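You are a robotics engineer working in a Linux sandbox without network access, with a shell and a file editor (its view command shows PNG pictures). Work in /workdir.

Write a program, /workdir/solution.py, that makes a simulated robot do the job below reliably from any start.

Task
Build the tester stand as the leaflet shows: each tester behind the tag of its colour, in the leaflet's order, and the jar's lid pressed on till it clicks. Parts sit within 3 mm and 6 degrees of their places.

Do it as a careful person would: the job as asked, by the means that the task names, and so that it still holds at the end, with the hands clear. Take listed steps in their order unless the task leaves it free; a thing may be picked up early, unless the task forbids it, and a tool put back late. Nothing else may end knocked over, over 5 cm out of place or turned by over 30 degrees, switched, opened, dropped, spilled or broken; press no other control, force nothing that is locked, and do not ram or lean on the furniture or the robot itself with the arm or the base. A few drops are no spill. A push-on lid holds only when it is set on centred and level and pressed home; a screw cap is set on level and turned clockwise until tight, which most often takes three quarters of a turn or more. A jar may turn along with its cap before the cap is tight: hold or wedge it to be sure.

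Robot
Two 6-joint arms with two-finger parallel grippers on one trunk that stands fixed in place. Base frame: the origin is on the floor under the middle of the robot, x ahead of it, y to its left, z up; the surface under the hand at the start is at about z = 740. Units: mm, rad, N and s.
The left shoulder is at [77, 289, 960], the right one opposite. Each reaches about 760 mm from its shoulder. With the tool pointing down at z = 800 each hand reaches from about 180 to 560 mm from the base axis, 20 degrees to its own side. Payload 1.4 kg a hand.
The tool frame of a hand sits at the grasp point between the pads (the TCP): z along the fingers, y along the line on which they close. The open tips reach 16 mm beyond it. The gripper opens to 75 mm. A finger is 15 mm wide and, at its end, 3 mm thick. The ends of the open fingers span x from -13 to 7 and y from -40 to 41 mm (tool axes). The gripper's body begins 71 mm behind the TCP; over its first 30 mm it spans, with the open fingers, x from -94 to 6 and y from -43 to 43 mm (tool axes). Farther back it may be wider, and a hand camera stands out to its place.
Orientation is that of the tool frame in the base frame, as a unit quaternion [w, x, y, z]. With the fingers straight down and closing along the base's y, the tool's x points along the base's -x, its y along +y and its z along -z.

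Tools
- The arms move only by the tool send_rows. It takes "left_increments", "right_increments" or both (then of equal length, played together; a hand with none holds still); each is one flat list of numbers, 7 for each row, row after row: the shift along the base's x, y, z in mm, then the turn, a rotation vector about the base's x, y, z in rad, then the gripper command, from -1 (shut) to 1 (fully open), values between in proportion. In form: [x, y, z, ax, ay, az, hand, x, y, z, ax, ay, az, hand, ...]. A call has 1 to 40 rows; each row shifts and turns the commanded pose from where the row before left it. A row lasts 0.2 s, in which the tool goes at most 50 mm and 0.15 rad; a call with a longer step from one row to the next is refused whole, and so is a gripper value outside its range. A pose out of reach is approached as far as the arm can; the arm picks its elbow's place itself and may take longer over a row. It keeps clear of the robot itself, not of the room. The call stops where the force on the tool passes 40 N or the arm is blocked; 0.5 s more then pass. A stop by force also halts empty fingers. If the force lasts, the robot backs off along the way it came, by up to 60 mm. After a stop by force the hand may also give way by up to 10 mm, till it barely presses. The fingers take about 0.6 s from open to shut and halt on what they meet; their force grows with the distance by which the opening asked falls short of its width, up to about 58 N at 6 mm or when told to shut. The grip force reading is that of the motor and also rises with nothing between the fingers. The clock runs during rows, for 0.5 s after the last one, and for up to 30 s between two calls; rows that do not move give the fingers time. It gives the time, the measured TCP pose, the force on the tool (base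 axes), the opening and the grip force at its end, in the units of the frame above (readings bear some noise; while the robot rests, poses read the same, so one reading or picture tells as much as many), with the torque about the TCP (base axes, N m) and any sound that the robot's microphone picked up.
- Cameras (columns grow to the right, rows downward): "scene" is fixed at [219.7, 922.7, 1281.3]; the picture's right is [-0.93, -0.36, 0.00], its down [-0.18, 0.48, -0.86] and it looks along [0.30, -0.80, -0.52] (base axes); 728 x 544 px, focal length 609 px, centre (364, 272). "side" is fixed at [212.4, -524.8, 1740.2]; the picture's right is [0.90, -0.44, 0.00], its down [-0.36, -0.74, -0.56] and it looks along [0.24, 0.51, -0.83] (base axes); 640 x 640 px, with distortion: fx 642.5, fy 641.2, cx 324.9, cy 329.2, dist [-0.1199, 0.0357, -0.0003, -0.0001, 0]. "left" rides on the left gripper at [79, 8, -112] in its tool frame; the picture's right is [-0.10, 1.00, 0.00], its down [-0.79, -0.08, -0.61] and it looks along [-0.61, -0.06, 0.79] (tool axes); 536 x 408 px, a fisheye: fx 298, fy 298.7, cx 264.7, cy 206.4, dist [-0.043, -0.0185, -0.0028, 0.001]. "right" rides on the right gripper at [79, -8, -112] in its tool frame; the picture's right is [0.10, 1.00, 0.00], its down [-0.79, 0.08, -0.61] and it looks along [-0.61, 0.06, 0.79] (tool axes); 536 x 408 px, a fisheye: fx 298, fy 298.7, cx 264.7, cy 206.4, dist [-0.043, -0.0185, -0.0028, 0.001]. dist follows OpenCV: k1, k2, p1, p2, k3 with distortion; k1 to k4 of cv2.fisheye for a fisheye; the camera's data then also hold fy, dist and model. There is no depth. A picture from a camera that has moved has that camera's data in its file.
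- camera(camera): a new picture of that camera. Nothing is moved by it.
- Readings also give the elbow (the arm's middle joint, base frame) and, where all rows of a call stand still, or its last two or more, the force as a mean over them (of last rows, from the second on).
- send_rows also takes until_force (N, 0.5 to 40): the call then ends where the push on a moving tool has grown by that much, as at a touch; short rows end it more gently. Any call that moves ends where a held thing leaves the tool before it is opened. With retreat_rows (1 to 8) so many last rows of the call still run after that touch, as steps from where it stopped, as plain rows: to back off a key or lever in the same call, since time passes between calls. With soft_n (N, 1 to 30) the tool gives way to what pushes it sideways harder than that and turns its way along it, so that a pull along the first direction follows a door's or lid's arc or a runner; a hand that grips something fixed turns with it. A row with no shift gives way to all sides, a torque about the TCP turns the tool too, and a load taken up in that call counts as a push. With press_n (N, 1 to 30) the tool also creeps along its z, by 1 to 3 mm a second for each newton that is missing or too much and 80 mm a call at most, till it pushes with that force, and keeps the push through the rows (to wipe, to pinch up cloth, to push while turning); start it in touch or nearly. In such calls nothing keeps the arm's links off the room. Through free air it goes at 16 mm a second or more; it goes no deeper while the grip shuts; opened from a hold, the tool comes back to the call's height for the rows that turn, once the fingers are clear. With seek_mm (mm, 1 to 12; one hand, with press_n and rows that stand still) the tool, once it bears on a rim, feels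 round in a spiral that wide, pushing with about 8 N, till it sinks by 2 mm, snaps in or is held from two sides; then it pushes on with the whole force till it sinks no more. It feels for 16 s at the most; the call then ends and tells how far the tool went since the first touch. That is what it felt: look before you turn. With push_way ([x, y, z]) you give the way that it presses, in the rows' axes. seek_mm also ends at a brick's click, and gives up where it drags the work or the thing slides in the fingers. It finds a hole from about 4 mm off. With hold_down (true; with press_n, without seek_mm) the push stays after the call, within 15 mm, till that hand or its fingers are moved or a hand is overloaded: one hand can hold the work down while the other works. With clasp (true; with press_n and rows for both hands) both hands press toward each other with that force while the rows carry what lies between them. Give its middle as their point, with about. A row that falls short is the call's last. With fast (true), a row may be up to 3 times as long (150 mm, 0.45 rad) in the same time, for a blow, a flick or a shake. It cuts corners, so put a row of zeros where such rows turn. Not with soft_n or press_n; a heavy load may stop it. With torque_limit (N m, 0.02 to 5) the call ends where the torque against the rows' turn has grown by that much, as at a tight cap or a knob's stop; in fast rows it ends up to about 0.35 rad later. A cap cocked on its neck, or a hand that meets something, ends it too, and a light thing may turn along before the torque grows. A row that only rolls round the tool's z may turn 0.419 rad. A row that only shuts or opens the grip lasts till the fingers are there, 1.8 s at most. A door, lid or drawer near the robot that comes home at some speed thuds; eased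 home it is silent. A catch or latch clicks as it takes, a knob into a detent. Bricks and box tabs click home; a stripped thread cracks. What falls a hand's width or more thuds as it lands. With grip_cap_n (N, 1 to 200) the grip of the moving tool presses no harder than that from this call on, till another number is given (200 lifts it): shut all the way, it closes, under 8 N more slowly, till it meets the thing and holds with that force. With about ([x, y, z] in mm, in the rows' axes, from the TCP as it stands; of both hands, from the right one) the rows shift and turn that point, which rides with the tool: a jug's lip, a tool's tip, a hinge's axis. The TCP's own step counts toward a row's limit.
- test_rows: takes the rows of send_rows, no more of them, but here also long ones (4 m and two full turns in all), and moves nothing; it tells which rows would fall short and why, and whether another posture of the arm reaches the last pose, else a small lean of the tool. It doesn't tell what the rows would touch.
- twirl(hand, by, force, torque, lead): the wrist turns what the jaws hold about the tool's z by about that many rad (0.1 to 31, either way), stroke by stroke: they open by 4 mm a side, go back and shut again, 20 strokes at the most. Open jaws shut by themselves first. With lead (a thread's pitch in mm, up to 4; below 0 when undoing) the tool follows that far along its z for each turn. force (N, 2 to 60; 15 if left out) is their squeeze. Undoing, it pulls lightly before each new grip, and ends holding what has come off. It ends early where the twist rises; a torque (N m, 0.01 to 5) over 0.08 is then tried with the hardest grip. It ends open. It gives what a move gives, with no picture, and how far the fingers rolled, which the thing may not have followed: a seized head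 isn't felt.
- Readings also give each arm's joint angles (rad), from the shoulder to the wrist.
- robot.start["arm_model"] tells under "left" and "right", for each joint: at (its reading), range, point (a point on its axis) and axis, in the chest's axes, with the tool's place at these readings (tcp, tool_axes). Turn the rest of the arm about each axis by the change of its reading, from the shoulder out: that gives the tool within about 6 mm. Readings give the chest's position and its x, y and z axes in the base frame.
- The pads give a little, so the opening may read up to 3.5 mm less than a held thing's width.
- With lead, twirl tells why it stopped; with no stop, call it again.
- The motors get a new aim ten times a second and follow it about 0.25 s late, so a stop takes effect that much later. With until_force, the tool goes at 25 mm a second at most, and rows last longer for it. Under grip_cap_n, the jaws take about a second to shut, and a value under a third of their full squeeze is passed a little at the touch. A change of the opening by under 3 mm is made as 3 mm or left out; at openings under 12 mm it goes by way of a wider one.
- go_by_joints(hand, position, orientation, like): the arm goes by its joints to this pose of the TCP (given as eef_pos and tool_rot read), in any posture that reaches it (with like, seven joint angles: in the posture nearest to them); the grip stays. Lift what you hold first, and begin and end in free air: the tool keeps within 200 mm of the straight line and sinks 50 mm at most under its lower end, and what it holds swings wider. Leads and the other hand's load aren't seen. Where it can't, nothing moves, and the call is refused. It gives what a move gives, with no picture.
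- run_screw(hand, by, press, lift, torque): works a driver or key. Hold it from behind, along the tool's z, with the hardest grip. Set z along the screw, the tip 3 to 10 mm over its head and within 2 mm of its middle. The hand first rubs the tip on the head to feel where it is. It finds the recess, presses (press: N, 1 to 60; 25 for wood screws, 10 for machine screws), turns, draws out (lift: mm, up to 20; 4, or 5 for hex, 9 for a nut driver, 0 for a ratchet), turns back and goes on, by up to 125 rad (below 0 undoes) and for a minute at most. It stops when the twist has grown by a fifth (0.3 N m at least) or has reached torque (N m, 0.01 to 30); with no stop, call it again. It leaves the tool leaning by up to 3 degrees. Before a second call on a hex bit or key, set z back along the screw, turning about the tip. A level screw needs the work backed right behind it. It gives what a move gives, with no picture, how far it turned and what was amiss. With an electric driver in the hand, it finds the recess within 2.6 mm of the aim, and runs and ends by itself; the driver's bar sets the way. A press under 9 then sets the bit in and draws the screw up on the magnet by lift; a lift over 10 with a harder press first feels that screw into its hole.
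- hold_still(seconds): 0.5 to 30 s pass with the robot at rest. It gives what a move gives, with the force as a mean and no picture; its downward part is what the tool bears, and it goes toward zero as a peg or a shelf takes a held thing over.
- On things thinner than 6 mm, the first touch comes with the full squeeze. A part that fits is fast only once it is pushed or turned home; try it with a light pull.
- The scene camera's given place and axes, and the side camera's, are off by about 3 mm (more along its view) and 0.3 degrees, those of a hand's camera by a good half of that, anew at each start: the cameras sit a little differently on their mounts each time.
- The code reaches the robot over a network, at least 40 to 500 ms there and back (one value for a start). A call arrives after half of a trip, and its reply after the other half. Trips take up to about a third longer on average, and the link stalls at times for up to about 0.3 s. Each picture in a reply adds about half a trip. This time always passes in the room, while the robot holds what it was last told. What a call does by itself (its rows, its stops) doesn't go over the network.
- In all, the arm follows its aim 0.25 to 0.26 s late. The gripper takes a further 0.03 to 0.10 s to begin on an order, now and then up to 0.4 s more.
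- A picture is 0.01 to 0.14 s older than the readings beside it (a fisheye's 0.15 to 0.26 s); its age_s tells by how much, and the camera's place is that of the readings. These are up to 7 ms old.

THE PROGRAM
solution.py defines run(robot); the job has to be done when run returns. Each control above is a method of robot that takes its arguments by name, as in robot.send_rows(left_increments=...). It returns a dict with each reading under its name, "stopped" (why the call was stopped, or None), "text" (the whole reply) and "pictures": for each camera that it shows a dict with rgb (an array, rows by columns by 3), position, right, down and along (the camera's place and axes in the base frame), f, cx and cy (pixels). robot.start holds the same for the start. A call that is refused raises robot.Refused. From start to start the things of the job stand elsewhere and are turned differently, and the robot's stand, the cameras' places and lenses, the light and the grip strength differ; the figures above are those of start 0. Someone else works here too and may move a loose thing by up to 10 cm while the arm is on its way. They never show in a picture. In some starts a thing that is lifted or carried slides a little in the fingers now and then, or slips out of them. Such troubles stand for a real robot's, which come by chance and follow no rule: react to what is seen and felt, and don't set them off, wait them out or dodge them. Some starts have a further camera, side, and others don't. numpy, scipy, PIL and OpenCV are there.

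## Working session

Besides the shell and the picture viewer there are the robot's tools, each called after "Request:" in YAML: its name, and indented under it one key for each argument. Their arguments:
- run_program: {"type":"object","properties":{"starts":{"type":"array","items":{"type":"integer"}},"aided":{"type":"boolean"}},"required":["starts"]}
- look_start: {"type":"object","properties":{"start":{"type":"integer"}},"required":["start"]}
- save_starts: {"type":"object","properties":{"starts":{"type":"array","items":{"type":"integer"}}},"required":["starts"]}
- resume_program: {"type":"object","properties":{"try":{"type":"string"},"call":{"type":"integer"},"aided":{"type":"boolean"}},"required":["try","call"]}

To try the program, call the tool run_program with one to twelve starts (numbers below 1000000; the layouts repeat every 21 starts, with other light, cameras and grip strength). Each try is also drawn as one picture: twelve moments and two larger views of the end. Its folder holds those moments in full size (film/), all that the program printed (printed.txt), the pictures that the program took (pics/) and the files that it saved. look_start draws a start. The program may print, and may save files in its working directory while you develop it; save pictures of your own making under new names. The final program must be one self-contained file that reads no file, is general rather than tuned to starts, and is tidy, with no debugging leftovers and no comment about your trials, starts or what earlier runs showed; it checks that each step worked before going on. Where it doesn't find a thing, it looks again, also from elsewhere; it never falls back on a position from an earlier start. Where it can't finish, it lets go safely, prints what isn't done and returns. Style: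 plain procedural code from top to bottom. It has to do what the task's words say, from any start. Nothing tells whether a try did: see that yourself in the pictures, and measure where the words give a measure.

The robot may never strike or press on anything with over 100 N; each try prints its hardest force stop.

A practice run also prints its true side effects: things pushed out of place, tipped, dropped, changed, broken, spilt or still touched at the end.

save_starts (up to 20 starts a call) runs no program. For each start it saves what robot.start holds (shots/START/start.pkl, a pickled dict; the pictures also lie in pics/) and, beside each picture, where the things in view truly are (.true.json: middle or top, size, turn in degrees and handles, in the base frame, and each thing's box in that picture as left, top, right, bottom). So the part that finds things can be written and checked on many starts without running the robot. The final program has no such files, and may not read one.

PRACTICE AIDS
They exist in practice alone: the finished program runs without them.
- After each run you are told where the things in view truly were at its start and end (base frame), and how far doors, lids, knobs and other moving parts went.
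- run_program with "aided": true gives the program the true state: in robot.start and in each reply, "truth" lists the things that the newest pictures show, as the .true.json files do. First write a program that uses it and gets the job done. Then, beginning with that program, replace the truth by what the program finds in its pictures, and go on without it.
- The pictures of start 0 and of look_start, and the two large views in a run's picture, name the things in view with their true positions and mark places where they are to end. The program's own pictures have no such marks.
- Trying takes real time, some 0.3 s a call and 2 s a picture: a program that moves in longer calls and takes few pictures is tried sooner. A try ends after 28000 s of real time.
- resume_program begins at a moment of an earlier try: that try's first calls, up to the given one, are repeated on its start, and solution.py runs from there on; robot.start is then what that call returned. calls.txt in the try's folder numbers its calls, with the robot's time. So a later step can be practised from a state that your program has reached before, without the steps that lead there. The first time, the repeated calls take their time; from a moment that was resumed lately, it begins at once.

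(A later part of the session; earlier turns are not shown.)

```bash
cd /workdir && cat src/p4_arm.py src/p5_find.py
```

```text
# --------------------------------------------------------------- clearance
# For this the arm is a cloud of balls: rows of x, y, z and radius.

def finger_balls():
    balls = []
    for z in (13.5, 9, 4, -2, -9, -17, -27, -38, -50):
        inner, outer, back = (np.interp(z, FINGER[:, 0], FINGER[:, k]) for k in (1, 2, 3))
        r = (outer - inner) / 2
        count = 2 + int((6.5 - back - 2 * r) / max(5, 1.5 * r))
        balls += [(x, inner + r, z, r) for x in np.linspace(back + r, 6.5 - r, count)]
    return np.array(balls + [(x, 14, -62, 11) for x in range(-84, 0, 16)])


FINGER_BALLS = finger_balls()
BODY_BALLS = np.array([(x, y, -78, 16) for x in (-79, -55, -32, -9) for y in (-29, -10, 10, 29)]
                      + [(-45, 0, z, 40) for z in (-112, -140, -170)])
CAMERA_BALLS = np.array([(x, 8, -135 + x / 7, 7) for x in range(0, 75, 12)] + [(87, 8, -119, 17)])
FURNITURE = [(shape([box((-300, 178), span(500), (855, 922), 'dark'),
                     box((-300, 110), span(500), (700, 855), 'dark')]), np.eye(4)),
             (shape([box((0, 200), span(330), (0, 330), 'paper')]), shift(720, 120, TABLE) @ turn(y=28))]
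UNKNOWN = shape([box((300, 900), span(700), (TABLE, 915), 'table')]), np.eye(4)


def held(hand):
    return next((name for name in things() if NODES[name]['parent'] == hand), None)


def arm_balls(hand, q, opening=None, load=True):
    T, _, points = chain(hand, q)
    finger = FINGER_BALLS + [0, (ARM[hand]['opening'] if opening is None else opening) / 2, 0, 0]
    mirror = np.array([1, -1, 1, 1])
    balls = [finger, finger * mirror, BODY_BALLS, CAMERA_BALLS * (1 if hand == 'left' else mirror)]
    if load and held(hand):
        node = NODES[held(hand)]
        balls.append(np.insert(apply(node['T'], node['shape']['skin']), 3, 1.0, axis=1))
    balls = np.vstack(balls)
    balls[:, :3] = apply(T, balls[:, :3])
    links = np.vstack([np.linspace(points[1], points[2], 6)[2:], np.linspace(points[2], points[3], 7), points[4]])
    return np.vstack([balls, np.insert(links, 3, 46.0, axis=1)])


def obstacles(*but):
    """What the arms keep clear of; while a tall thing isn't found, that is the whole table."""
    unknown = [UNKNOWN] * any(NODES[name]['lost'] for name in ('plinth', *STOCK))
    return FURNITURE + unknown + [(NODES[name]['shape'], where(name)) for name in things()
                                  if name not in but and lineage(name)[-1] not in HANDS]


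def gap(balls, items, most=50.0):
    """The least room between the balls and the items or the table."""
    centres, radii = balls[:, :3], balls[:, 3]
    least = min(most, (centres[:, 2] - radii).min() - TABLE)
    for form, W in items:
        local = (centres - W[:3, 3]) @ W[:3, :3]
        near = norm(local - np.clip(local, form['low'], form['high'])) - radii < least
        for solid in form['solids'] if near.any() else []:
            least = min(least, (distance(solid, local[near]) - radii[near]).min())
    return least


def ball_gap(a, b):
    squares = (a[:, :3] ** 2).sum(1)[:, None] + (b[:, :3] ** 2).sum(1) - 2 * a[:, :3] @ b[:, :3].T
    return (np.sqrt(np.maximum(squares, 0)) - a[:, 3:] - b[:, 3]).min()


def other(hand):
    return HANDS[1 - HANDS.index(hand)]


def room_along(hand, path):
    items, rest = obstacles(), arm_balls(other(hand), joints(other(hand)))
    clouds = [arm_balls(hand, q) for q in path]
    return np.array([min(gap(balls, items, 30), ball_gap(balls, rest) - 15) for balls in clouds])


# ------------------------------------------------------------------ motion

STIFFNESS = np.array([80, 80, 80, 10, 10, 10]) * 1000.0
STRAIGHT_ELBOW = 0.3
WEIGHT = dict(side=0.9, step=0.9, board=0.6, tester=0.5, cup=0.8, jar=0.6)


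class Trouble(Exception):
    """A step that did not work."""


def take_readings(reply):
    ROBOT['reply'] = reply
    for hand, arm in ARM.items():
        w, *v = reply[hand + '_tool_rot']
        arm['pose'] = pose(reply[hand + '_eef_pos'], rot(2 * np.arctan2(norm(v), w) * unit(v)))
        arm['read'] = solve(hand, arm['pose'], np.array(reply[hand + '_joint angles'])[JOINTS], arm['stops'])[0]
        arm['opening'] = reply[hand + '_opening']


def connect(robot):
    """Sets up the arms and the cameras from the first readings."""
    start = robot.start
    ROBOT.update(link=robot, fixed=[camera for camera in start['pictures'] if camera not in HANDS])
    chest = pose(start['chest position'], np.array(start['chest axes']).T)
    for hand in HANDS:
        model = start['arm_model'][hand]
        u, _, v = np.linalg.svd(np.array(model['tool_axes']).T)
        ARM[hand] = dict(
            chest=chest, tool=pose(model['tcp'], u @ v), base=apply(chest, model['point'][0]),
            axis=unit(np.array(model['axis'])[JOINTS]), point=np.array(model['point'])[JOINTS],
            at=np.array(model['at'])[JOINTS], range=np.array(model['range'])[JOINTS].T,
            sag=np.zeros(6), lag=np.array([4.5, 15.5, 6, 7, 9, 6]) / 1000, grip=1.0)
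        ARM[hand]['stops'] = ARM[hand]['range'] + [[-0.2], [0.2]]
        ARM[hand]['range'][0, 2] = STRAIGHT_ELBOW
    take_readings(start)
    for hand, arm in ARM.items():
        arm.update(command=arm['pose'], looked=arm['read'])
        reach = jacobian(hand, arm['read'])[1][:3]
        put(hand, None, np.zeros(6), np.linalg.inv(np.eye(6) / 0.04 ** 2 + reach.T @ reach / 7 ** 2))
    for camera, pic in start['pictures'].items():
        if camera in HANDS:
            ARM[camera]['mount'] = inv(ARM[camera]['pose']) @ camera_pose(pic)
            put('camera ' + camera, camera, ARM[camera]['mount'], spread(2, 2, 2, 0.25, 0.25, 0.25))
            fit(dict(pic, node='camera ' + camera), [camera + ' +', camera + ' -'])
        else:
            put('camera ' + camera, None, camera_pose(pic), spread(3, 3, 5, 0.35, 0.35, 0.35))


def check_hold(hand):
    """Notes when what the hand held has slipped out."""
    arm, name = ARM[hand], held(hand)
    if name and arm['opening'] < 0.8 * arm['hold'] - 0.5:
        W = where(name)
        put(name, None, shift(*W[:2, 3], TABLE) @ turn(z=yaw_of(W)), on_surface(1, 1))
        NODES[name]['lost'] = True
        raise Trouble(f'the {name} slipped out of the fingers')


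def send(hand, commands, grips=None, **options):
    """Plays joint commands, one to a row. Returns whether all of them ran."""
    arm, rows = ARM[hand], []
    low, high = arm['range']
    for q, grip in zip(commands, grips or itertools.repeat(arm['grip'])):
        A, B = arm['command'], chain(hand, np.clip(q, low + 0.02, high - 0.02))[0]
        step = np.r_[B[:3, 3] - A[:3, 3], rotvec(B[:3, :3] @ A[:3, :3].T)]
        count = 1 + int(max(norm(step[:3]) / 49, norm(step[3:]) / 0.148))
        rows += [[*(step / count).tolist(), float(grip)]] * count
        arm.update(command=B, grip=grip)
    for first in range(0, len(rows), 40):
        reply = ROBOT['link'].send_rows(**{hand + '_increments': sum(rows[first:first + 40], [])}, **options)
        take_readings(reply)
        halted = reply['stopped'] or 'short' in reply['text']
        if halted:
            arm['command'] = arm['pose']
        check_hold(hand)
        if halted:
            return False
    return True


def spring(hand, q, force, point=None):
    """The command's offset that makes the tool push with a force at a point."""
    return jacobian(hand, q, point)[1][:3].T @ force / STIFFNESS


def bearing_load(hand, q):
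    name = held(hand)
    if not name:
        return 0.0
    node = NODES[name]
    middle = apply(chain(hand, q)[0] @ node['T'], (node['shape']['low'] + node['shape']['high']) / 2)
    return spring(hand, q, WEIGHT.get(name.split()[0], 0.0) * UP, middle)


def drive(hand, path, offsets=None):
    """Follows true joint angles. In free air (no offsets) it learns the joints' lag."""
    arm, commands = ARM[hand], []
    way, mark = np.zeros(6), joints(hand)
    for k, q in enumerate(path):
        moves = abs(q - mark) > 0.0012
        way, mark = np.where(moves, np.sign(q - mark), way), np.where(moves, q, mark)
        commands.append(q - NODES[hand]['T'] + arm['sag'] + arm['lag'] * way + bearing_load(hand, q)
                        + (0 if offsets is None else offsets[k]))
    done = send(hand, commands)
    if done and offsets is None:
        short = np.clip(path[-1] - joints(hand), -0.02, 0.02) * abs(way)
        arm['sag'] += 0.3 * short
        arm['lag'] = np.clip(arm['lag'] + 0.06 * short * way, 0.002, 0.03)
    return done


def eased(count):
    return (1 - np.cos(np.pi * np.arange(1, count + 1) / count)) / 2


def joint_path(hand, poses):
    path = [joints(hand)]
    for T in poses:
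        path.append(solve(hand, T, path[-1])[0])
    return path[1:]


def glide(hand, goal, step=12.0):
    """Moves the tool along a straight line."""
    start = where(hand)
    mm, degrees = apart(start, goal)
    count = 1 + int(max(mm / step, degrees / 4))
    return drive(hand, joint_path(hand, [blend(start, goal, f) for f in eased(count)]))


def settle(hand, goal, within=1.0, tries=3):
    for _ in range(tries):
        mm, degrees = apart(where(hand), goal)
        if mm < within and degrees < 0.7 * within:
            break
        glide(hand, goal)


def joint_leg(hand, a, b, speed=1.0):
    ends = [chain(hand, a + f * (b - a))[0] for f in (0, 0.5, 1)]
    mm, degrees = np.add(apart(*ends[:2]), apart(*ends[1:]))
    return [a + f * (b - a) for f in eased(2 + int(max(mm / 28, degrees / 5) / speed))]


def raised(hand, q, height, draw):
    """The posture q lifted to a height, and drawn in by draw or as far as that needs."""
    T = chain(hand, q)[0]
    inward = unit((ARM[hand]['base'] - T[:3, 3]) * [1, 1, 0])
    for back in draw + np.array([0, 20, 50, 100]):
        lifted, miss = solve(hand, pose(max(0, height - T[2, 3]) * UP + back * inward) @ T, q)
        if miss < 1 and slack(hand, lifted) > 0:
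            break
    return lifted


def travel(hand, goal):
    """Goes to a pose, over whatever is in the way."""
    start, (end, miss) = joints(hand), solve(hand, goal)
    if miss > 30:
        raise Trouble('a pose is out of reach')
    ends = np.array([where(hand)[:3, 3], goal[:3, 3]])
    routes = []
    for rise, draw in itertools.product((0, 40, 80, 130, 180, 240, 300), (0, 120)):
        stops = [start, *(raised(hand, q, ends[:, 2].min() + rise, draw) for q in (start, end)), end]
        legs = [(a, b) for a, b in zip(stops, stops[1:]) if abs(a - b).max() > 0.003] or [(start, end)]
        path = [start] + [q for a, b in legs for q in joint_leg(hand, a, b)]
        room, at = room_along(hand, path), np.array([chain(hand, q)[0][:3, 3] for q in path])
        needed = np.minimum(28, (room[[0, -1]] - 4 + 0.15 * norm(at[:, None] - ends)).min(1))
        routes.append(((room - needed).min(), path[1:]))
        if routes[-1][0] >= 0:
            break
    margin, path = max(routes, key=lambda route: route[0])
    if margin < -16:
        raise Trouble('there is no free way')
    if not drive(hand, path) and apart(where(hand), goal)[0] > 40:
        raise Trouble('the arm was stopped on its way')


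def set_fingers(hand, opening, **options):
    """Takes the strain off the arm, then moves the fingers."""
    arm = ARM[hand]
    rest = arm['read'] + arm['sag']
    grip = min(1.0, opening / 37.5 - 1)
    send(hand, [rest] * 3, [arm['grip'], grip, grip], **options)


# ---------------------------------------------------------- finding things

STOCK = {
    'left tray': {'side 1': (-55, 45, 90), 'side 2': (-55, 88, 90), 'board': (0, 0, 0)},
    'right tray': {
        'tester purple': (-70, 0, 0), 'tester red': (0, 0, 0), 'tester green': (70, 0, 0),
        'tester orange': (-70, 60, 0), 'tester yellow': (0, 60, 0), 'tester blue': (70, 60, 0),
        'tag red': (-70, -114, 0), 'tag green': (0, -114, 0), 'tag orange': (70, -114, 0),
        'tag yellow': (-70, -154, 0), 'tag purple': (0, -154, 0), 'tag blue': (70, -154, 0)}}
SOCKET_FLOOR, TRAY_FLOOR = 8.0, 6.0
ROUND = ('tester', 'cup', 'jar', 'lid')


def kind_of(name):
    return name.split()[0]


def declare_things():
    """Makes a node for each thing; none of them is found yet."""
    for name in ('right tray', 'left tray', 'plinth', 'jar', 'lid', 'cup', 'step 1', 'step 2'):
        put(name, None, shift(z=TABLE), on_surface(1, 1))
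        NODES[name].update(lost=True, seen=False)
    for tray, parts in STOCK.items():
        for name, (x, y, yaw) in parts.items():
            put(name, tray, shift(x, y, SOCKET_FLOOR) @ turn(z=yaw), spread(0.4, 0.4, 0.2, 0.3, 0.3, 0.3))


def over(name, points, margin=0.0):
    """Which points of the table lie under a thing."""
    local, form = apply(inv(where(name)), np.c_[points, np.full(len(points), TABLE)]), NODES[name]['shape']
    return ((local > form['low'] - margin) & (local < form['high'] + margin))[:, :2].all(1)


def floor_under(points, name):
    """What a thing would stand on at these points: a tray, the table (None), or 'taken'."""
    floors = np.full(len(points), None)
    for tray in STOCK:
        if tray in things() and tray != name:
            floors[over(tray, points)] = 'taken' if name in ('plinth', *STOCK) else tray
    for thing in things():
        if thing not in STOCK and name not in lineage(thing) and lineage(thing)[-1] not in HANDS:
            floors[over(thing, points, 10)] = 'taken'
    return floors


def height_of(floor):
    return TABLE + TRAY_FLOOR * (floor in STOCK)


def alone(name, floor):
    """The scenery with nothing but a thing on its floor."""
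    return {key: (NODES[key]['shape'], where(key)) for key in family(name) + [floor] * bool(floor)}


def guesses(pic, name, centre, reach, postures):
    """Likely poses of a thing within a box, best first, by a coarse match of its edges."""
    form, C = NODES[name]['shape'], where(pic['node'])
    step = np.clip(norm(form['high'] - form['low']) / 28, 3.5, 9)
    grid = np.stack(np.meshgrid(*(np.arange(c - r, c + r + 1, step) for c, r in zip(centre, reach))), -1).reshape(-1, 2)
    floors, rays = floor_under(grid, name), np.c_[grid, np.full(len(grid), TABLE + form['high'][2] / 2 + 6)] - C[:3, 3]
    shown = inside(pic, project(pic, rays @ C[:3, :3]), -30) & (unit(rays) @ C[:3, 2] > 0.4) & (floors != 'taken')
    if kind_of(name) in ROUND:
        shown &= cast(scenery().values(), C[:3, 3], unit(rays))[0] > norm(rays) - 20
    tiles = (grid - grid[0]) // (0.4 * np.median(norm(rays))) @ [1, 100] + 0.5 * floors.astype(bool)
    memory, found = remember(), []
    for tile in np.unique(tiles[shown]):
        mine = shown & (tiles == tile)
        floor = floors[mine][0]
        spots = np.c_[grid[mine], np.full(mine.sum(), height_of(floor))]
        middle = spots[norm(spots - spots.mean(0)).argmin()]
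        blur = float(np.clip(round(0.7 * step * pic['f'] / norm(middle - C[:3, 3])), 1.5, 7))
        for posture in postures:
            NODES[name].update(parent=None, T=pose(middle) @ posture, lost=False)
            s = edge_samples(dict(pic, wide=True), family(name), alone(name, floor), 4.0)
            if len(s['item']) < 8:
                continue
            s = subset(s, np.argsort(-s['sure'] * RNG.random(len(s['sure'])))[:90])
            points = (apply(inv(C), s['point']) + ((spots - middle) @ C[:3, :3])[:, None]).astype(np.float32)
            pixels = project(pic, points)
            score = edge_scores(pic, s, pixels, blur) * inside(pic, pixels).mean(1)
            found += [(score[k], pose(spots[k]) @ posture) for k in np.argsort(-score)[:12] if score[k] > 0.25]
    restore(memory)
    best = []
    for _, W in sorted(found, key=lambda guess: -guess[0]):
        if len(best) < 6 and all(max(apart(W, V)[0] / (3 * step), apart(W, V)[1] / 20) > 1 for V in best):
            best.append(W)
    return best


def standing(name, yaws=(-180, 180)):
    step = 360 if kind_of(name) in ROUND else 5
    return [turn(z=yaw) for yaw in np.arange(*yaws, step)]


def try_guess(pic, name, W):
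    """Fits a lost thing from a guess. Returns how well it is seen there, and the filter's state."""
    memory, share = remember(), 0.0
    rise = W[2, 3] - height_of(floor_under(W[None, :2, 3], name)[0])
    for _ in range(2):
        restore(memory)
        floor, flat = floor_under(W[None, :2, 3], name)[0], np.kron(np.eye(2), W[:3, :3].T)
        if floor == 'taken':
            return 0.0, memory
        W = pose((*W[:2, 3], height_of(floor) + rise), W[:3, :3])
        put(name, floor, inv(where(floor)) @ W, flat @ on_surface(6, 4) @ flat.T)
        NODES[name].update(lost=False, seen=True)
        share, W = fit(pic, family(name), 0.3), where(name)
        if share < 0.3:
            break
    shown = len(edge_samples(pic, family(name), scenery())['item'])
    whole = len(edge_samples(dict(pic, wide=True), family(name), alone(name, floor))['item'])
    state = remember()
    restore(memory)
    log('   guess', name, six(W)[[0, 1, 5]].round(), round(share, 2), shown, whole)
    return share * min(1, shown / max(0.65 * whole, 25)), state


def turn_if_reversed(pic, name):
    """A step or the plinth looks nearly the same when turned round; this keeps the better way."""
    if kind_of(name) not in ('plinth', 'step'):
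        return False
    ahead, reverse = (try_guess(pic, name, where(name) @ turn(z=yaw)) for yaw in (0, 180))
    if reverse[0] > max(ahead[0], 0.6):
        restore(reverse[1])
    return reverse[0] > max(ahead[0], 0.6)


def search(pic, name, centre, reach, postures):
    """Looks for a lost thing in one picture and returns whether it was found."""
    best = 0.0, None
    for W in [where(name)] * NODES[name]['seen'] + guesses(pic, name, centre, reach, postures):
        if best[0] < 0.88:
            best = max(best, try_guess(pic, name, W), key=lambda outcome: outcome[0])
    if best[0] > 0.78:
        restore(best[1])
        turn_if_reversed(pic, name)
    return best[0] > 0.78


def hunting_ground(name):
    """The middle and the half size of the part of the table where a thing is looked for first."""
    if NODES[name]['seen']:
        return where(name)[:2, 3], np.array([125.0, 125.0])
    if name in ('cup', 'jar', 'lid'):
        return where('left tray' if name == 'cup' else 'right tray')[:2, 3], np.array([150.0, 150.0])
    x, y, *reach = {'right tray': (590, -220, 100, 170), 'left tray': (560, 420, 100, 170),
                    'plinth': (500, 100, 130, 180)}.get(name, (420, 380, 190, 200))
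    return np.array([x, y], float), np.array(reach, float)


def find(name):
    """Looks for a lost thing with the fixed cameras, and with a hand's from several places."""
    centre, reach = hunting_ground(name)
    postures = standing(name, (-120, -59) if name in STOCK else (-180, 180))
    views = [(0, 0), *ROBOT['fixed'], (-0.7, -0.4), (0.3, 0.7), (0.3, -0.7), (-0.7, 0.7)]
    if kind_of(name) not in ROUND:
        views.sort(key=lambda view: view not in ROBOT['fixed'])
    for count, view in enumerate(views):
        camera = view
        if view not in ROBOT['fixed']:
            spot = np.r_[centre + view * reach, TABLE + 15]
            camera = min(HANDS, key=lambda hand: norm(spot - ARM[hand]['base']) + 1000 * bool(held(hand)))
            watch(camera, spot + list(itertools.product((-90, 0, 90), (-90, 0, 90), [0])),
                  stay=-1 if any(view) else 0.03, slant=1.2)
        if search(look(camera), name, centre, reach + 100 * (count > 2), postures):
            return


def find_lost(*needed):
    """Finds these things and what they stand on, where they are lost."""
    for name in [link for name in needed for link in lineage(name)[::-1]]:
        if NODES[name]['lost']:
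            find(name)
        if NODES[name]['lost']:
            raise Trouble(f'the {name} cannot be found')


def expect(camera, name):
    """Looks at a thing; if it, or what it stands on, is not where it was, that counts as lost."""
    pic, root = look(camera, name), lineage(name)[-1]
    if UNSEEN < pic['share'][name] < 0.5:
        NODES[root if root in pic['astray'] else name]['lost'] = True
        raise Trouble(f'the {name} is not where it was')
    return pic
```

```bash
cd /workdir && cat src/p6_plan.py src/p7_hand.py
```

```text
# ------------------------------------------------------- places and grasps

SLOT_FLOOR, WELL_FLOOR, TAG_FLOOR, TESTER_FLOOR = 8.0, 10.0, 7.0, 6.0


def build_order():
    """The leaflet's steps: the part, the hand, what it goes into and its place there."""
    jobs = [('side 1', 'left', 'plinth', shift(95, 28, SLOT_FLOOR)),
            ('side 2', 'left', 'plinth', shift(-95, 28, SLOT_FLOOR)),
            ('step 1', 'left', 'plinth', shift(0, -7, SLOT_FLOOR + 42)),
            ('step 2', 'left', 'plinth', shift(0, 43, SLOT_FLOOR + 76)),
            ('board', 'left', 'plinth', shift(0, 78, SLOT_FLOOR + 127))]
    for kind, y, z in (('tag', -16.2, TAG_FLOOR), ('tester', 7, TESTER_FLOOR)):
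        jobs += [(f'{kind} {colour}', 'right', f'step {2 - k // 3}', shift(58 * (k % 3 - 1), y, z))
                 for k, colour in enumerate(COLOURS)]
    return jobs + [('cup', 'left', 'plinth', shift(-84, -65, WELL_FLOOR)),
                   ('jar', 'right', 'plinth', shift(84, -65, WELL_FLOOR)),
                   ('lid', 'right', 'jar', shift(z=32))]


BASES = {name: base for name, _, base, _ in build_order()}
PLACES = {name: place for name, _, _, place in build_order()}
FRAME = ('side 1', 'side 2', 'step 1', 'step 2', 'board')
WIDTH = dict(side=20, step=48, board=4, tag=36, tester=18, cup=40, jar=40, lid=42)


# How each kind of part enters its seat: the corner that leads, the tilt about
# x and y that puts it lowest, how far from the rim it is aimed, the depth.
ENTRY = dict(
    side=((4, 60), (-3, 6), (-3, -3.5), 20 - SLOT_FLOOR),
    step=((95, 0), (0, 3), (0, 0), 14),
    board=((0, -2), (8, 0), (0, 3.5), 28),
    tag=((18, 1.5), (-12, 5), (-3.5, -3.5), 16 - TAG_FLOOR),
    tester=((0, -12.4), (10, 0), (0, 4.5), 16 - TESTER_FLOOR),
    cup=((20, 0), (0, 6), (-5, 0), 20 - WELL_FLOOR),
    jar=((0, 20), (-6, 0), (0, -5), 20 - WELL_FLOOR),
    lid=((0, 20), (-6, 0), (0, 4), 10))


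def frame_lean():
    """By how much (rad) the sides lean along the plinth."""
    return np.mean([rotvec(NODES[name]['T'][:3, :3])[1] for name in FRAME[:2]])


def sway(name):
    """How far (mm) a part of the frame moves along the plinth as the sides lean by one rad."""
    return PLACES[name][2, 3] - SLOT_FLOOR if name in FRAME else 0.0


def seat_of(name):
    """Where a part goes, with the things that carry it as they stand."""
    return where(BASES[name]) @ shift(x=sway(name) and sway(name) * frame_lean()) @ PLACES[name]


def entry_pose(name, height, tilted=1.0, inside=1.0):
    """The part on its way in, with its leading corner at a height over the seat's floor."""
    corner, tilt, inset, _ = ENTRY[kind_of(name)]
    return (seat_of(name) @ shift(*np.add(corner, np.multiply(inset, inside)), height)
            @ turn(*np.multiply(tilt, tilted)) @ shift(*np.negative(corner)))


def ideal_seat(name):
    return where(name) if name == 'plinth' else ideal_seat(BASES[name]) @ PLACES[name]


def grasps(kind):
    """Tool poses in a part's frame, each with a cost."""
    if kind == 'side':
        return [(shift(0, 50, z) @ pointing(heading, tilt), abs(z - 108) / 10 + abs(tilt - 30) / 10)
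                for heading in (0, 180) for z in (108, 122, 136) for tilt in range(20, 71, 10)]
    if kind == 'step':
        return [(turn(z=heading) @ shift(x, 0, 19) @ pointing(0, tilt), abs(x) / 10 + abs(tilt - 15) / 10)
                for heading in (0, 180) for x in (-20, 0) for tilt in (-10, 0, 15, 25, 35)]
    if kind == 'board':
        return [(turn(z=heading) @ shift(x, 0, 42) @ pointing(0, tilt), abs(x) / 15 + abs(tilt - 10) / 10)
                for heading in (0, 180) for x in (0, 20, 40) for tilt in (0, 4, 8, 13, 20)]
    if kind == 'tag':
        return [(shift(z=28) @ pointing(heading, tilt), abs(tilt - 20) / 10)
                for heading in (90, -90) for tilt in (0, 10, 20, 30, 40, 50)]
    height, best = dict(tester=(64, 25), cup=(52, 20), jar=(32, 15), lid=(18.5, 0))[kind]
    return [(shift(z=height) @ pointing(0, tilt), abs(tilt - best) / 10) for tilt in (0, 10, 20, 25, 30, 40, 50)]


def backed_off(T, mm):
    """A tool pose drawn back, half along the fingers and half upward."""
    return pose(mm * unit(UP - T[:3, 2])) @ T


def merit(hand, T, opening, items):
    """How comfortably the hand reaches a pose: below zero, it does not."""
    heading = np.degrees(np.arctan2(-T[0, 1], T[1, 1]))
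    off = abs(wrap(heading - bearing(hand, T[:3, 3])))
    if off > 125:
        return -100.0
    q, miss = solve(hand, T)
    if miss > 0.5:
        return -20 - miss
    back, miss = solve(hand, backed_off(T, 30), q)
    lifted, short = solve(hand, shift(z=25) @ T, q)
    free = min(slack(hand, posture) for posture in (q, back, lifted)) - (miss + short) / 50
    balls = np.vstack([arm_balls(hand, posture, opening, False) for posture in (q, back)])
    tips = (balls[:, :3] - T[:3, 3]) @ T[:3, 2] > -5
    room = min(gap(balls[~tips], items, 14) - 3, 3 * gap(balls[tips], items, 4))
    return min(room, 60 * free, 10) + min(room, 60 * free, 0) - off / 100 - 8 * max(0, 0.9 - back[2], 0.9 - q[2])


def best_turn(hand, name, poses, grasp):
    """The merit of holding a part at some poses with a grasp, and the turn that a round one gets for it."""
    kind, items, best = kind_of(name), obstacles(name), (-1000.0, 0.0)
    ahead = bearing(hand, poses[0][:3, 3]) - yaw_of(poses[0] @ grasp @ turn(y=180))
    for spin in ahead + np.arange(-120, 121, 12) if kind in ROUND else [0.0]:
        worst = 100.0
        for W in poses:
            if worst > best[0]:
                worst = min(worst, merit(hand, W @ turn(z=spin) @ grasp, WIDTH[kind] + 9, items))
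        best = max(best, (worst, spin))
    return best


def placing(hand, name, grasp):
    return best_turn(hand, name, [seat_of(name), entry_pose(name, min(12, ENTRY[kind_of(name)][3]))], grasp)


def choose_grasp(hand, name):
    """A grasp with which a part can be both picked and placed, and the lean that the part gets by it."""
    options = []
    for (grasp, cost), lean in itertools.product(grasps(kind_of(name)), (0, 1.8, 3) if name == 'board' else [0]):
        leaning = shift(z=10) @ turn(x=lean) @ shift(z=-10)
        at_pick, spin = best_turn(hand, name, [where(name) @ leaning], grasp)
        at_place = placing(hand, name, grasp)[0] if at_pick > -10 else -50
        options.append((min(at_pick, at_place) - cost - lean ** 2 / 2, turn(z=spin) @ grasp, leaning, at_pick, at_place))
    return max(options, key=lambda option: option[0])


# ---------------------------------------------------------------- handling

def park(hand):
    side = 1 if hand == 'left' else -1
    goal = shift(330, 420 * side, 1000) @ pointing(0, 0)
    if apart(where(hand), goal)[0] > 60:
        travel(hand, goal)


def view_merit(hand, T, points, busy, slant):
    """How well a hand at T sees points past the balls of the busy arm; slant is the cost of a flat view."""
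    q, miss = solve(hand, T)
    if miss > 1 or slack(hand, q) < 0.1:
        return -10.0
    balls, C = arm_balls(hand, q), T @ NODES['camera ' + hand]['T']
    room = min(gap(balls, obstacles(), 40), ball_gap(balls, busy) - 25)
    rays, ranges, centres = unit(points - C[:3, 3]), norm(points - C[:3, 3]), busy[:, :3] - C[:3, 3]
    along = rays @ centres.T
    hidden = ((norm(centres) ** 2 - along ** 2 < busy[:, 3] ** 2) & (along < ranges[:, None] - 10)).any(1)
    fingers = [(SHAPES['finger +'], T @ shift(y=37)), (SHAPES['finger -'], T @ shift(y=-37)), (SHAPES['palm'], T)]
    hidden |= cast(obstacles() + fingers, C[:3, 3], rays)[0] < ranges - 10
    hidden |= (abs(rays @ C[:3, 0]) > 0.68) | (abs(rays @ C[:3, 1]) > 0.58)
    return 1 - hidden.mean() - ranges.mean() / 700 - slant * (1 + rays[:, 2].mean()) + min(room - 35, 0) / 15


def watch(hand, points, busy_poses=(), stay=0.12, slant=0.0):
    """Puts a free hand where its camera sees points, clear of the other hand's poses."""
    worker, middle = other(hand), points.mean(0)
    postures = [solve(worker, T)[0] for T in busy_poses] or [joints(worker)]
    busy = np.vstack([arm_balls(worker, q, load=False) for q in postures])
    options = [(view_merit(hand, where(hand), points, busy, slant) + stay, None)]
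    for off, tilt, far in itertools.product(range(-60, 61, 20), (0, 15, 30, 45), (220, 280, 350, 430)):
        T = pointing(bearing(hand, middle) + off, tilt)
        T[:3, 3] = middle - apply(T, NODES['camera ' + hand]['T'][:3, 3] + far * unit([-0.27, 0, 1]))
        options.append((view_merit(hand, T, points, busy, slant), T))
    score, T = max(options, key=lambda option: option[0])
    log('watch', hand, round(score, 2), None if T is None else six(T))
    if T is not None:
        travel(hand, T)
    if ARM[hand]['opening'] < 70:
        set_fingers(hand, 75)


def grip(hand, name, grasp, opening, width, hover=18):
    """Closes the fingers on a thing; grasp is the tool's pose in the thing's frame."""
    travel(hand, backed_off(where(name) @ grasp, hover + 25))
    if turn_if_reversed(expect(hand, name), name):
        raise Trouble(f'the {name} lies the other way round')
    if abs(ARM[hand]['opening'] - opening) > 2:
        set_fingers(hand, opening)
    glide(hand, backed_off(where(name) @ grasp, hover))
    expect(hand, name)
    settle(hand, backed_off(where(name) @ grasp, hover))
    glide(hand, where(name) @ grasp, 6)
    set_fingers(hand, 0)
    log('shut', six(inv(where(name) @ grasp) @ where(hand)), ARM[hand]['opening'])
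    ARM[hand]['hold'] = ARM[hand]['opening']
    if not max(1.0, width - 4) < ARM[hand]['hold'] < width + 2:
        let_go(hand, opening)
        loosen(name, on_surface(4, 3))
        raise Trouble(f'the fingers missed the {name}')


def let_go(hand, opening):
    set_fingers(hand, opening)
    glide(hand, backed_off(where(hand), 50), 8)


def take_up(hand, name, grasp):
    """Notes that a part is in the fingers, which centre and square it."""
    hang(name, hand)
    loosen(name, spread(0.5, 0.5, 0.3, 0.5, 0.5, 1.0))
    H, E = np.zeros((3, len(BELIEF['cov']))), NODES[name]['T'] @ grasp
    H[:, NODES[name]['states']] = twist(inv(grasp))[[1, 3, 5]]
    constrain(H, -np.r_[E[1, 3], rotvec(E[:3, :3])[[0, 2]]], [0.4, 0.012, 0.03])


HOVER = dict(side=30, step=22, board=30, tag=22, tester=28, cup=35, jar=30, lid=18)


def pick(hand, name):
    kind = kind_of(name)
    score, grasp, leaning, at_pick, at_place = choose_grasp(hand, name)
    log('PICK', name, np.array([score, at_pick, at_place]), grasp[:3, 3], np.degrees(np.arccos(-grasp[2, 2])).round())
    grip(hand, name, leaning @ grasp, WIDTH[kind] + 9, WIDTH[kind], HOVER[kind])
    NODES[name]['T'] = NODES[name]['T'] @ leaning
    take_up(hand, name, grasp)
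    glide(hand, shift(z=ENTRY[kind][3] + 14) @ where(hand), 5)


def see_held(camera, name):
    """Fits a held part anew, allowing for a slide between the fingers."""
    pic, slide = look(camera, name), twist(inv(NODES[name]['T']))
    for mm, degrees in ((2, 4), (6, 12)):
        if UNSEEN < pic['share'][name] < 0.85:
            memory = remember()
            loosen(name, slide @ spread(mm, 0.2, mm, 0.5, degrees, 0.5) @ slide.T)
            share = fit(pic, [name])
            if share > max(0.5, pic['share'][name] + 0.12):
                log('  SLID', name, round(share, 2), six(NODES[name]['T'] @ inv(memory[1][name]['T'])))
                pic['share'][name] = share
            else:
                restore(memory)
    return pic


def unsteady_frame(degrees):
    """The sides have play in their slots, and the whole frame can lean with them."""
    mode = np.zeros(len(BELIEF['cov']))
    for name in FRAME:
        if NODES[name]['parent'] == 'plinth':
            mode[NODES[name]['states']] = sway(name), 0, 0, 0, kind_of(name) == 'side', 0
            loosen(name, spread(0.1, 0.05, 0.02, 0.02, 0.2 * (kind_of(name) == 'side'), 0.02))
    BELIEF['cov'] += np.outer(mode, mode) * np.radians(degrees) ** 2


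def note_seated(name):
    put(name, BASES[name], inv(where(BASES[name])) @ seat_of(name), spread(0.3, 0.2, 0.1, 0.1, 0.3, 0.1))


def tool_for(name, W):
    return W @ turn(z=ROBOT['spin']) @ inv(NODES[name]['T'])


def play(hand, name, keys):
    """Leads a held part through keys: rows, pose, force and the point it acts at (seat's axes)."""
    seat, poses, forces, points = seat_of(name), [], [], []
    last = (where(name) @ turn(z=-ROBOT['spin']), np.zeros(3), np.array(keys[0][3], float))
    for rows, W, force, point in keys:
        for f in np.arange(1, rows + 1) / rows:
            poses.append(blend(last[0], W, f))
            forces.append(seat[:3, :3] @ (last[1] + f * (force - last[1])))
            points.append(apply(poses[-1], last[2] + f * (point - last[2])))
        last = W, np.array(force, float), np.array(point, float)
    path = joint_path(hand, [tool_for(name, W) for W in poses])
    return drive(hand, path, [spring(hand, *row) for row in zip(path, forces, points)])


def seat_error(name):
    return inv(seat_of(name)) @ where(name) @ turn(z=-ROBOT['spin'])


def proud(name):
    """How far (mm) the highest part of a thing's foot is above its seat."""
    form = NODES[name]['shape']
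    foot = form['skin'][form['skin'][:, 2] < form['low'][2] + 0.1]
    return apply(seat_error(name), foot)[:, 2].max() - form['low'][2]


def circling(name):
    """Keys that work a part home. The frame follows it, so the circles are as wide as its play."""
    play_x = 0.08 * sway(name) + 2 * (name in FRAME[2:])
    return [(2 + int(play_x / 4), seat_of(name) @ shift(x=play_x * np.cos(a)),
             (2.5 * np.cos(a), 2 * np.sin(a), -3), (0, 0, 0)) for a in np.radians(np.arange(180, 720, 90))]


def aim(hand, name, height):
    """Brings a held part just over its seat, by the pictures of both hands."""
    glide(hand, tool_for(name, entry_pose(name, height + 1)), 6)
    pics = [see_held(camera, name) for camera in (other(hand), hand)]
    if all('plinth' in pic['astray'] for pic in pics):
        NODES['plinth']['lost'] = True
        raise Trouble('the stand is not where it was')
    settle(hand, tool_for(name, entry_pose(name, height)), 0.8)
    log('aimed', six(inv(entry_pose(name, height)) @ where(name) @ turn(z=-ROBOT['spin'])))


def feel_in(hand, name):
    """Sets the leading corner down, draws it against the rim, then rights the part and presses it."""
    corner, _, inset, depth = ENTRY[kind_of(name)]
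    lead, bias = np.r_[corner, 0], -2.0 * np.r_[np.sign(inset), 0]
    home = seat_of(name), -3 * UP, (0, 0, 0)
    rim = depth - 10 * (name == 'board')
    play(hand, name, [(4, entry_pose(name, depth - 2), (0, 0, 0), lead),
                      (2, entry_pose(name, rim - 2), -2.0 * UP, lead),
                      (5, entry_pose(name, rim - 3, 1, 0), bias - 2.0 * UP, lead),
                      (6, entry_pose(name, depth / 3, 0, 0), 0.5 * bias - 2.5 * UP, 0.5 * lead), (3, *home)])
    log('pressed', six(seat_error(name)), proud(name).round(1))
    if proud(name) > 1:
        play(hand, name, [(1, *home), *circling(name), (3, *home)])
        log('wiggled', six(seat_error(name)), proud(name).round(1))
    return proud(name) < 3.5


def insert(hand, name):
    depth, skin_points = ENTRY[kind_of(name)][3], NODES[name]['shape']['skin']
    ROBOT['spin'] = placing(hand, name, inv(NODES[name]['T']))[1]
    hover = entry_pose(name, depth + 6)
    watch(other(hand), apply(hover, skin_points[skin_points[:, 2] < 20]),
          [tool_for(name, shift(z=z) @ hover) for z in (-depth, 40)])
    above = tool_for(name, shift(z=25) @ hover)
    travel(hand, above if solve(hand, above)[1] < 1 else shift(z=-13) @ above)
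    loosen(name, spread(0.5, 0.5, 0.5, 0.5, 0.5, 0.5))
    see_held(hand, name)
    for _ in range(3):
        aim(hand, name, depth + 5)
        checkpoint(name + ' aim')
        if feel_in(hand, name):
            play(hand, name, [(4, ideal_seat(name) @ shift(z=seat_error(name)[2, 3]), -0.5 * UP, (0, 0, 0))])
            return
        set_fingers(hand, 0)
        glide(hand, shift(z=depth + 6 - seat_error(name)[2, 3]) @ where(hand), 5)
        unsteady_frame(2)
        loosen(name, spread(0.5, 0.5, 0.5, 0.5, 0.5, 0.5))
    raise Trouble(f'the {name} does not go in')


def release(hand, name):
    """Lets go of a part in its seat and checks by the pictures that it sits there."""
    set_fingers(hand, 0)
    log('relaxed', six(seat_error(name)))
    hang(name, BASES[name])
    loosen(name, spread(1, 1, 2, 1.5, 1.5, 1))
    let_go(hand, WIDTH[kind_of(name)] + 9)
    unsteady_frame(2)
    share = max(look(camera, name)['share'][name] for camera in (other(hand), hand))
    error = seat_error(name)
    log('DONE', name, six(error), 'lean', np.degrees(frame_lean()).round(1), true_error(name))
    if share < 0.5:
        NODES[name]['lost'] = True
        raise Trouble(f'the {name} is not where it was put')
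    if norm(error[:2, 3]) > 3 or proud(name) > 2.8:
        raise Trouble(f'the {name} does not sit in its place')
    note_seated(name)
```

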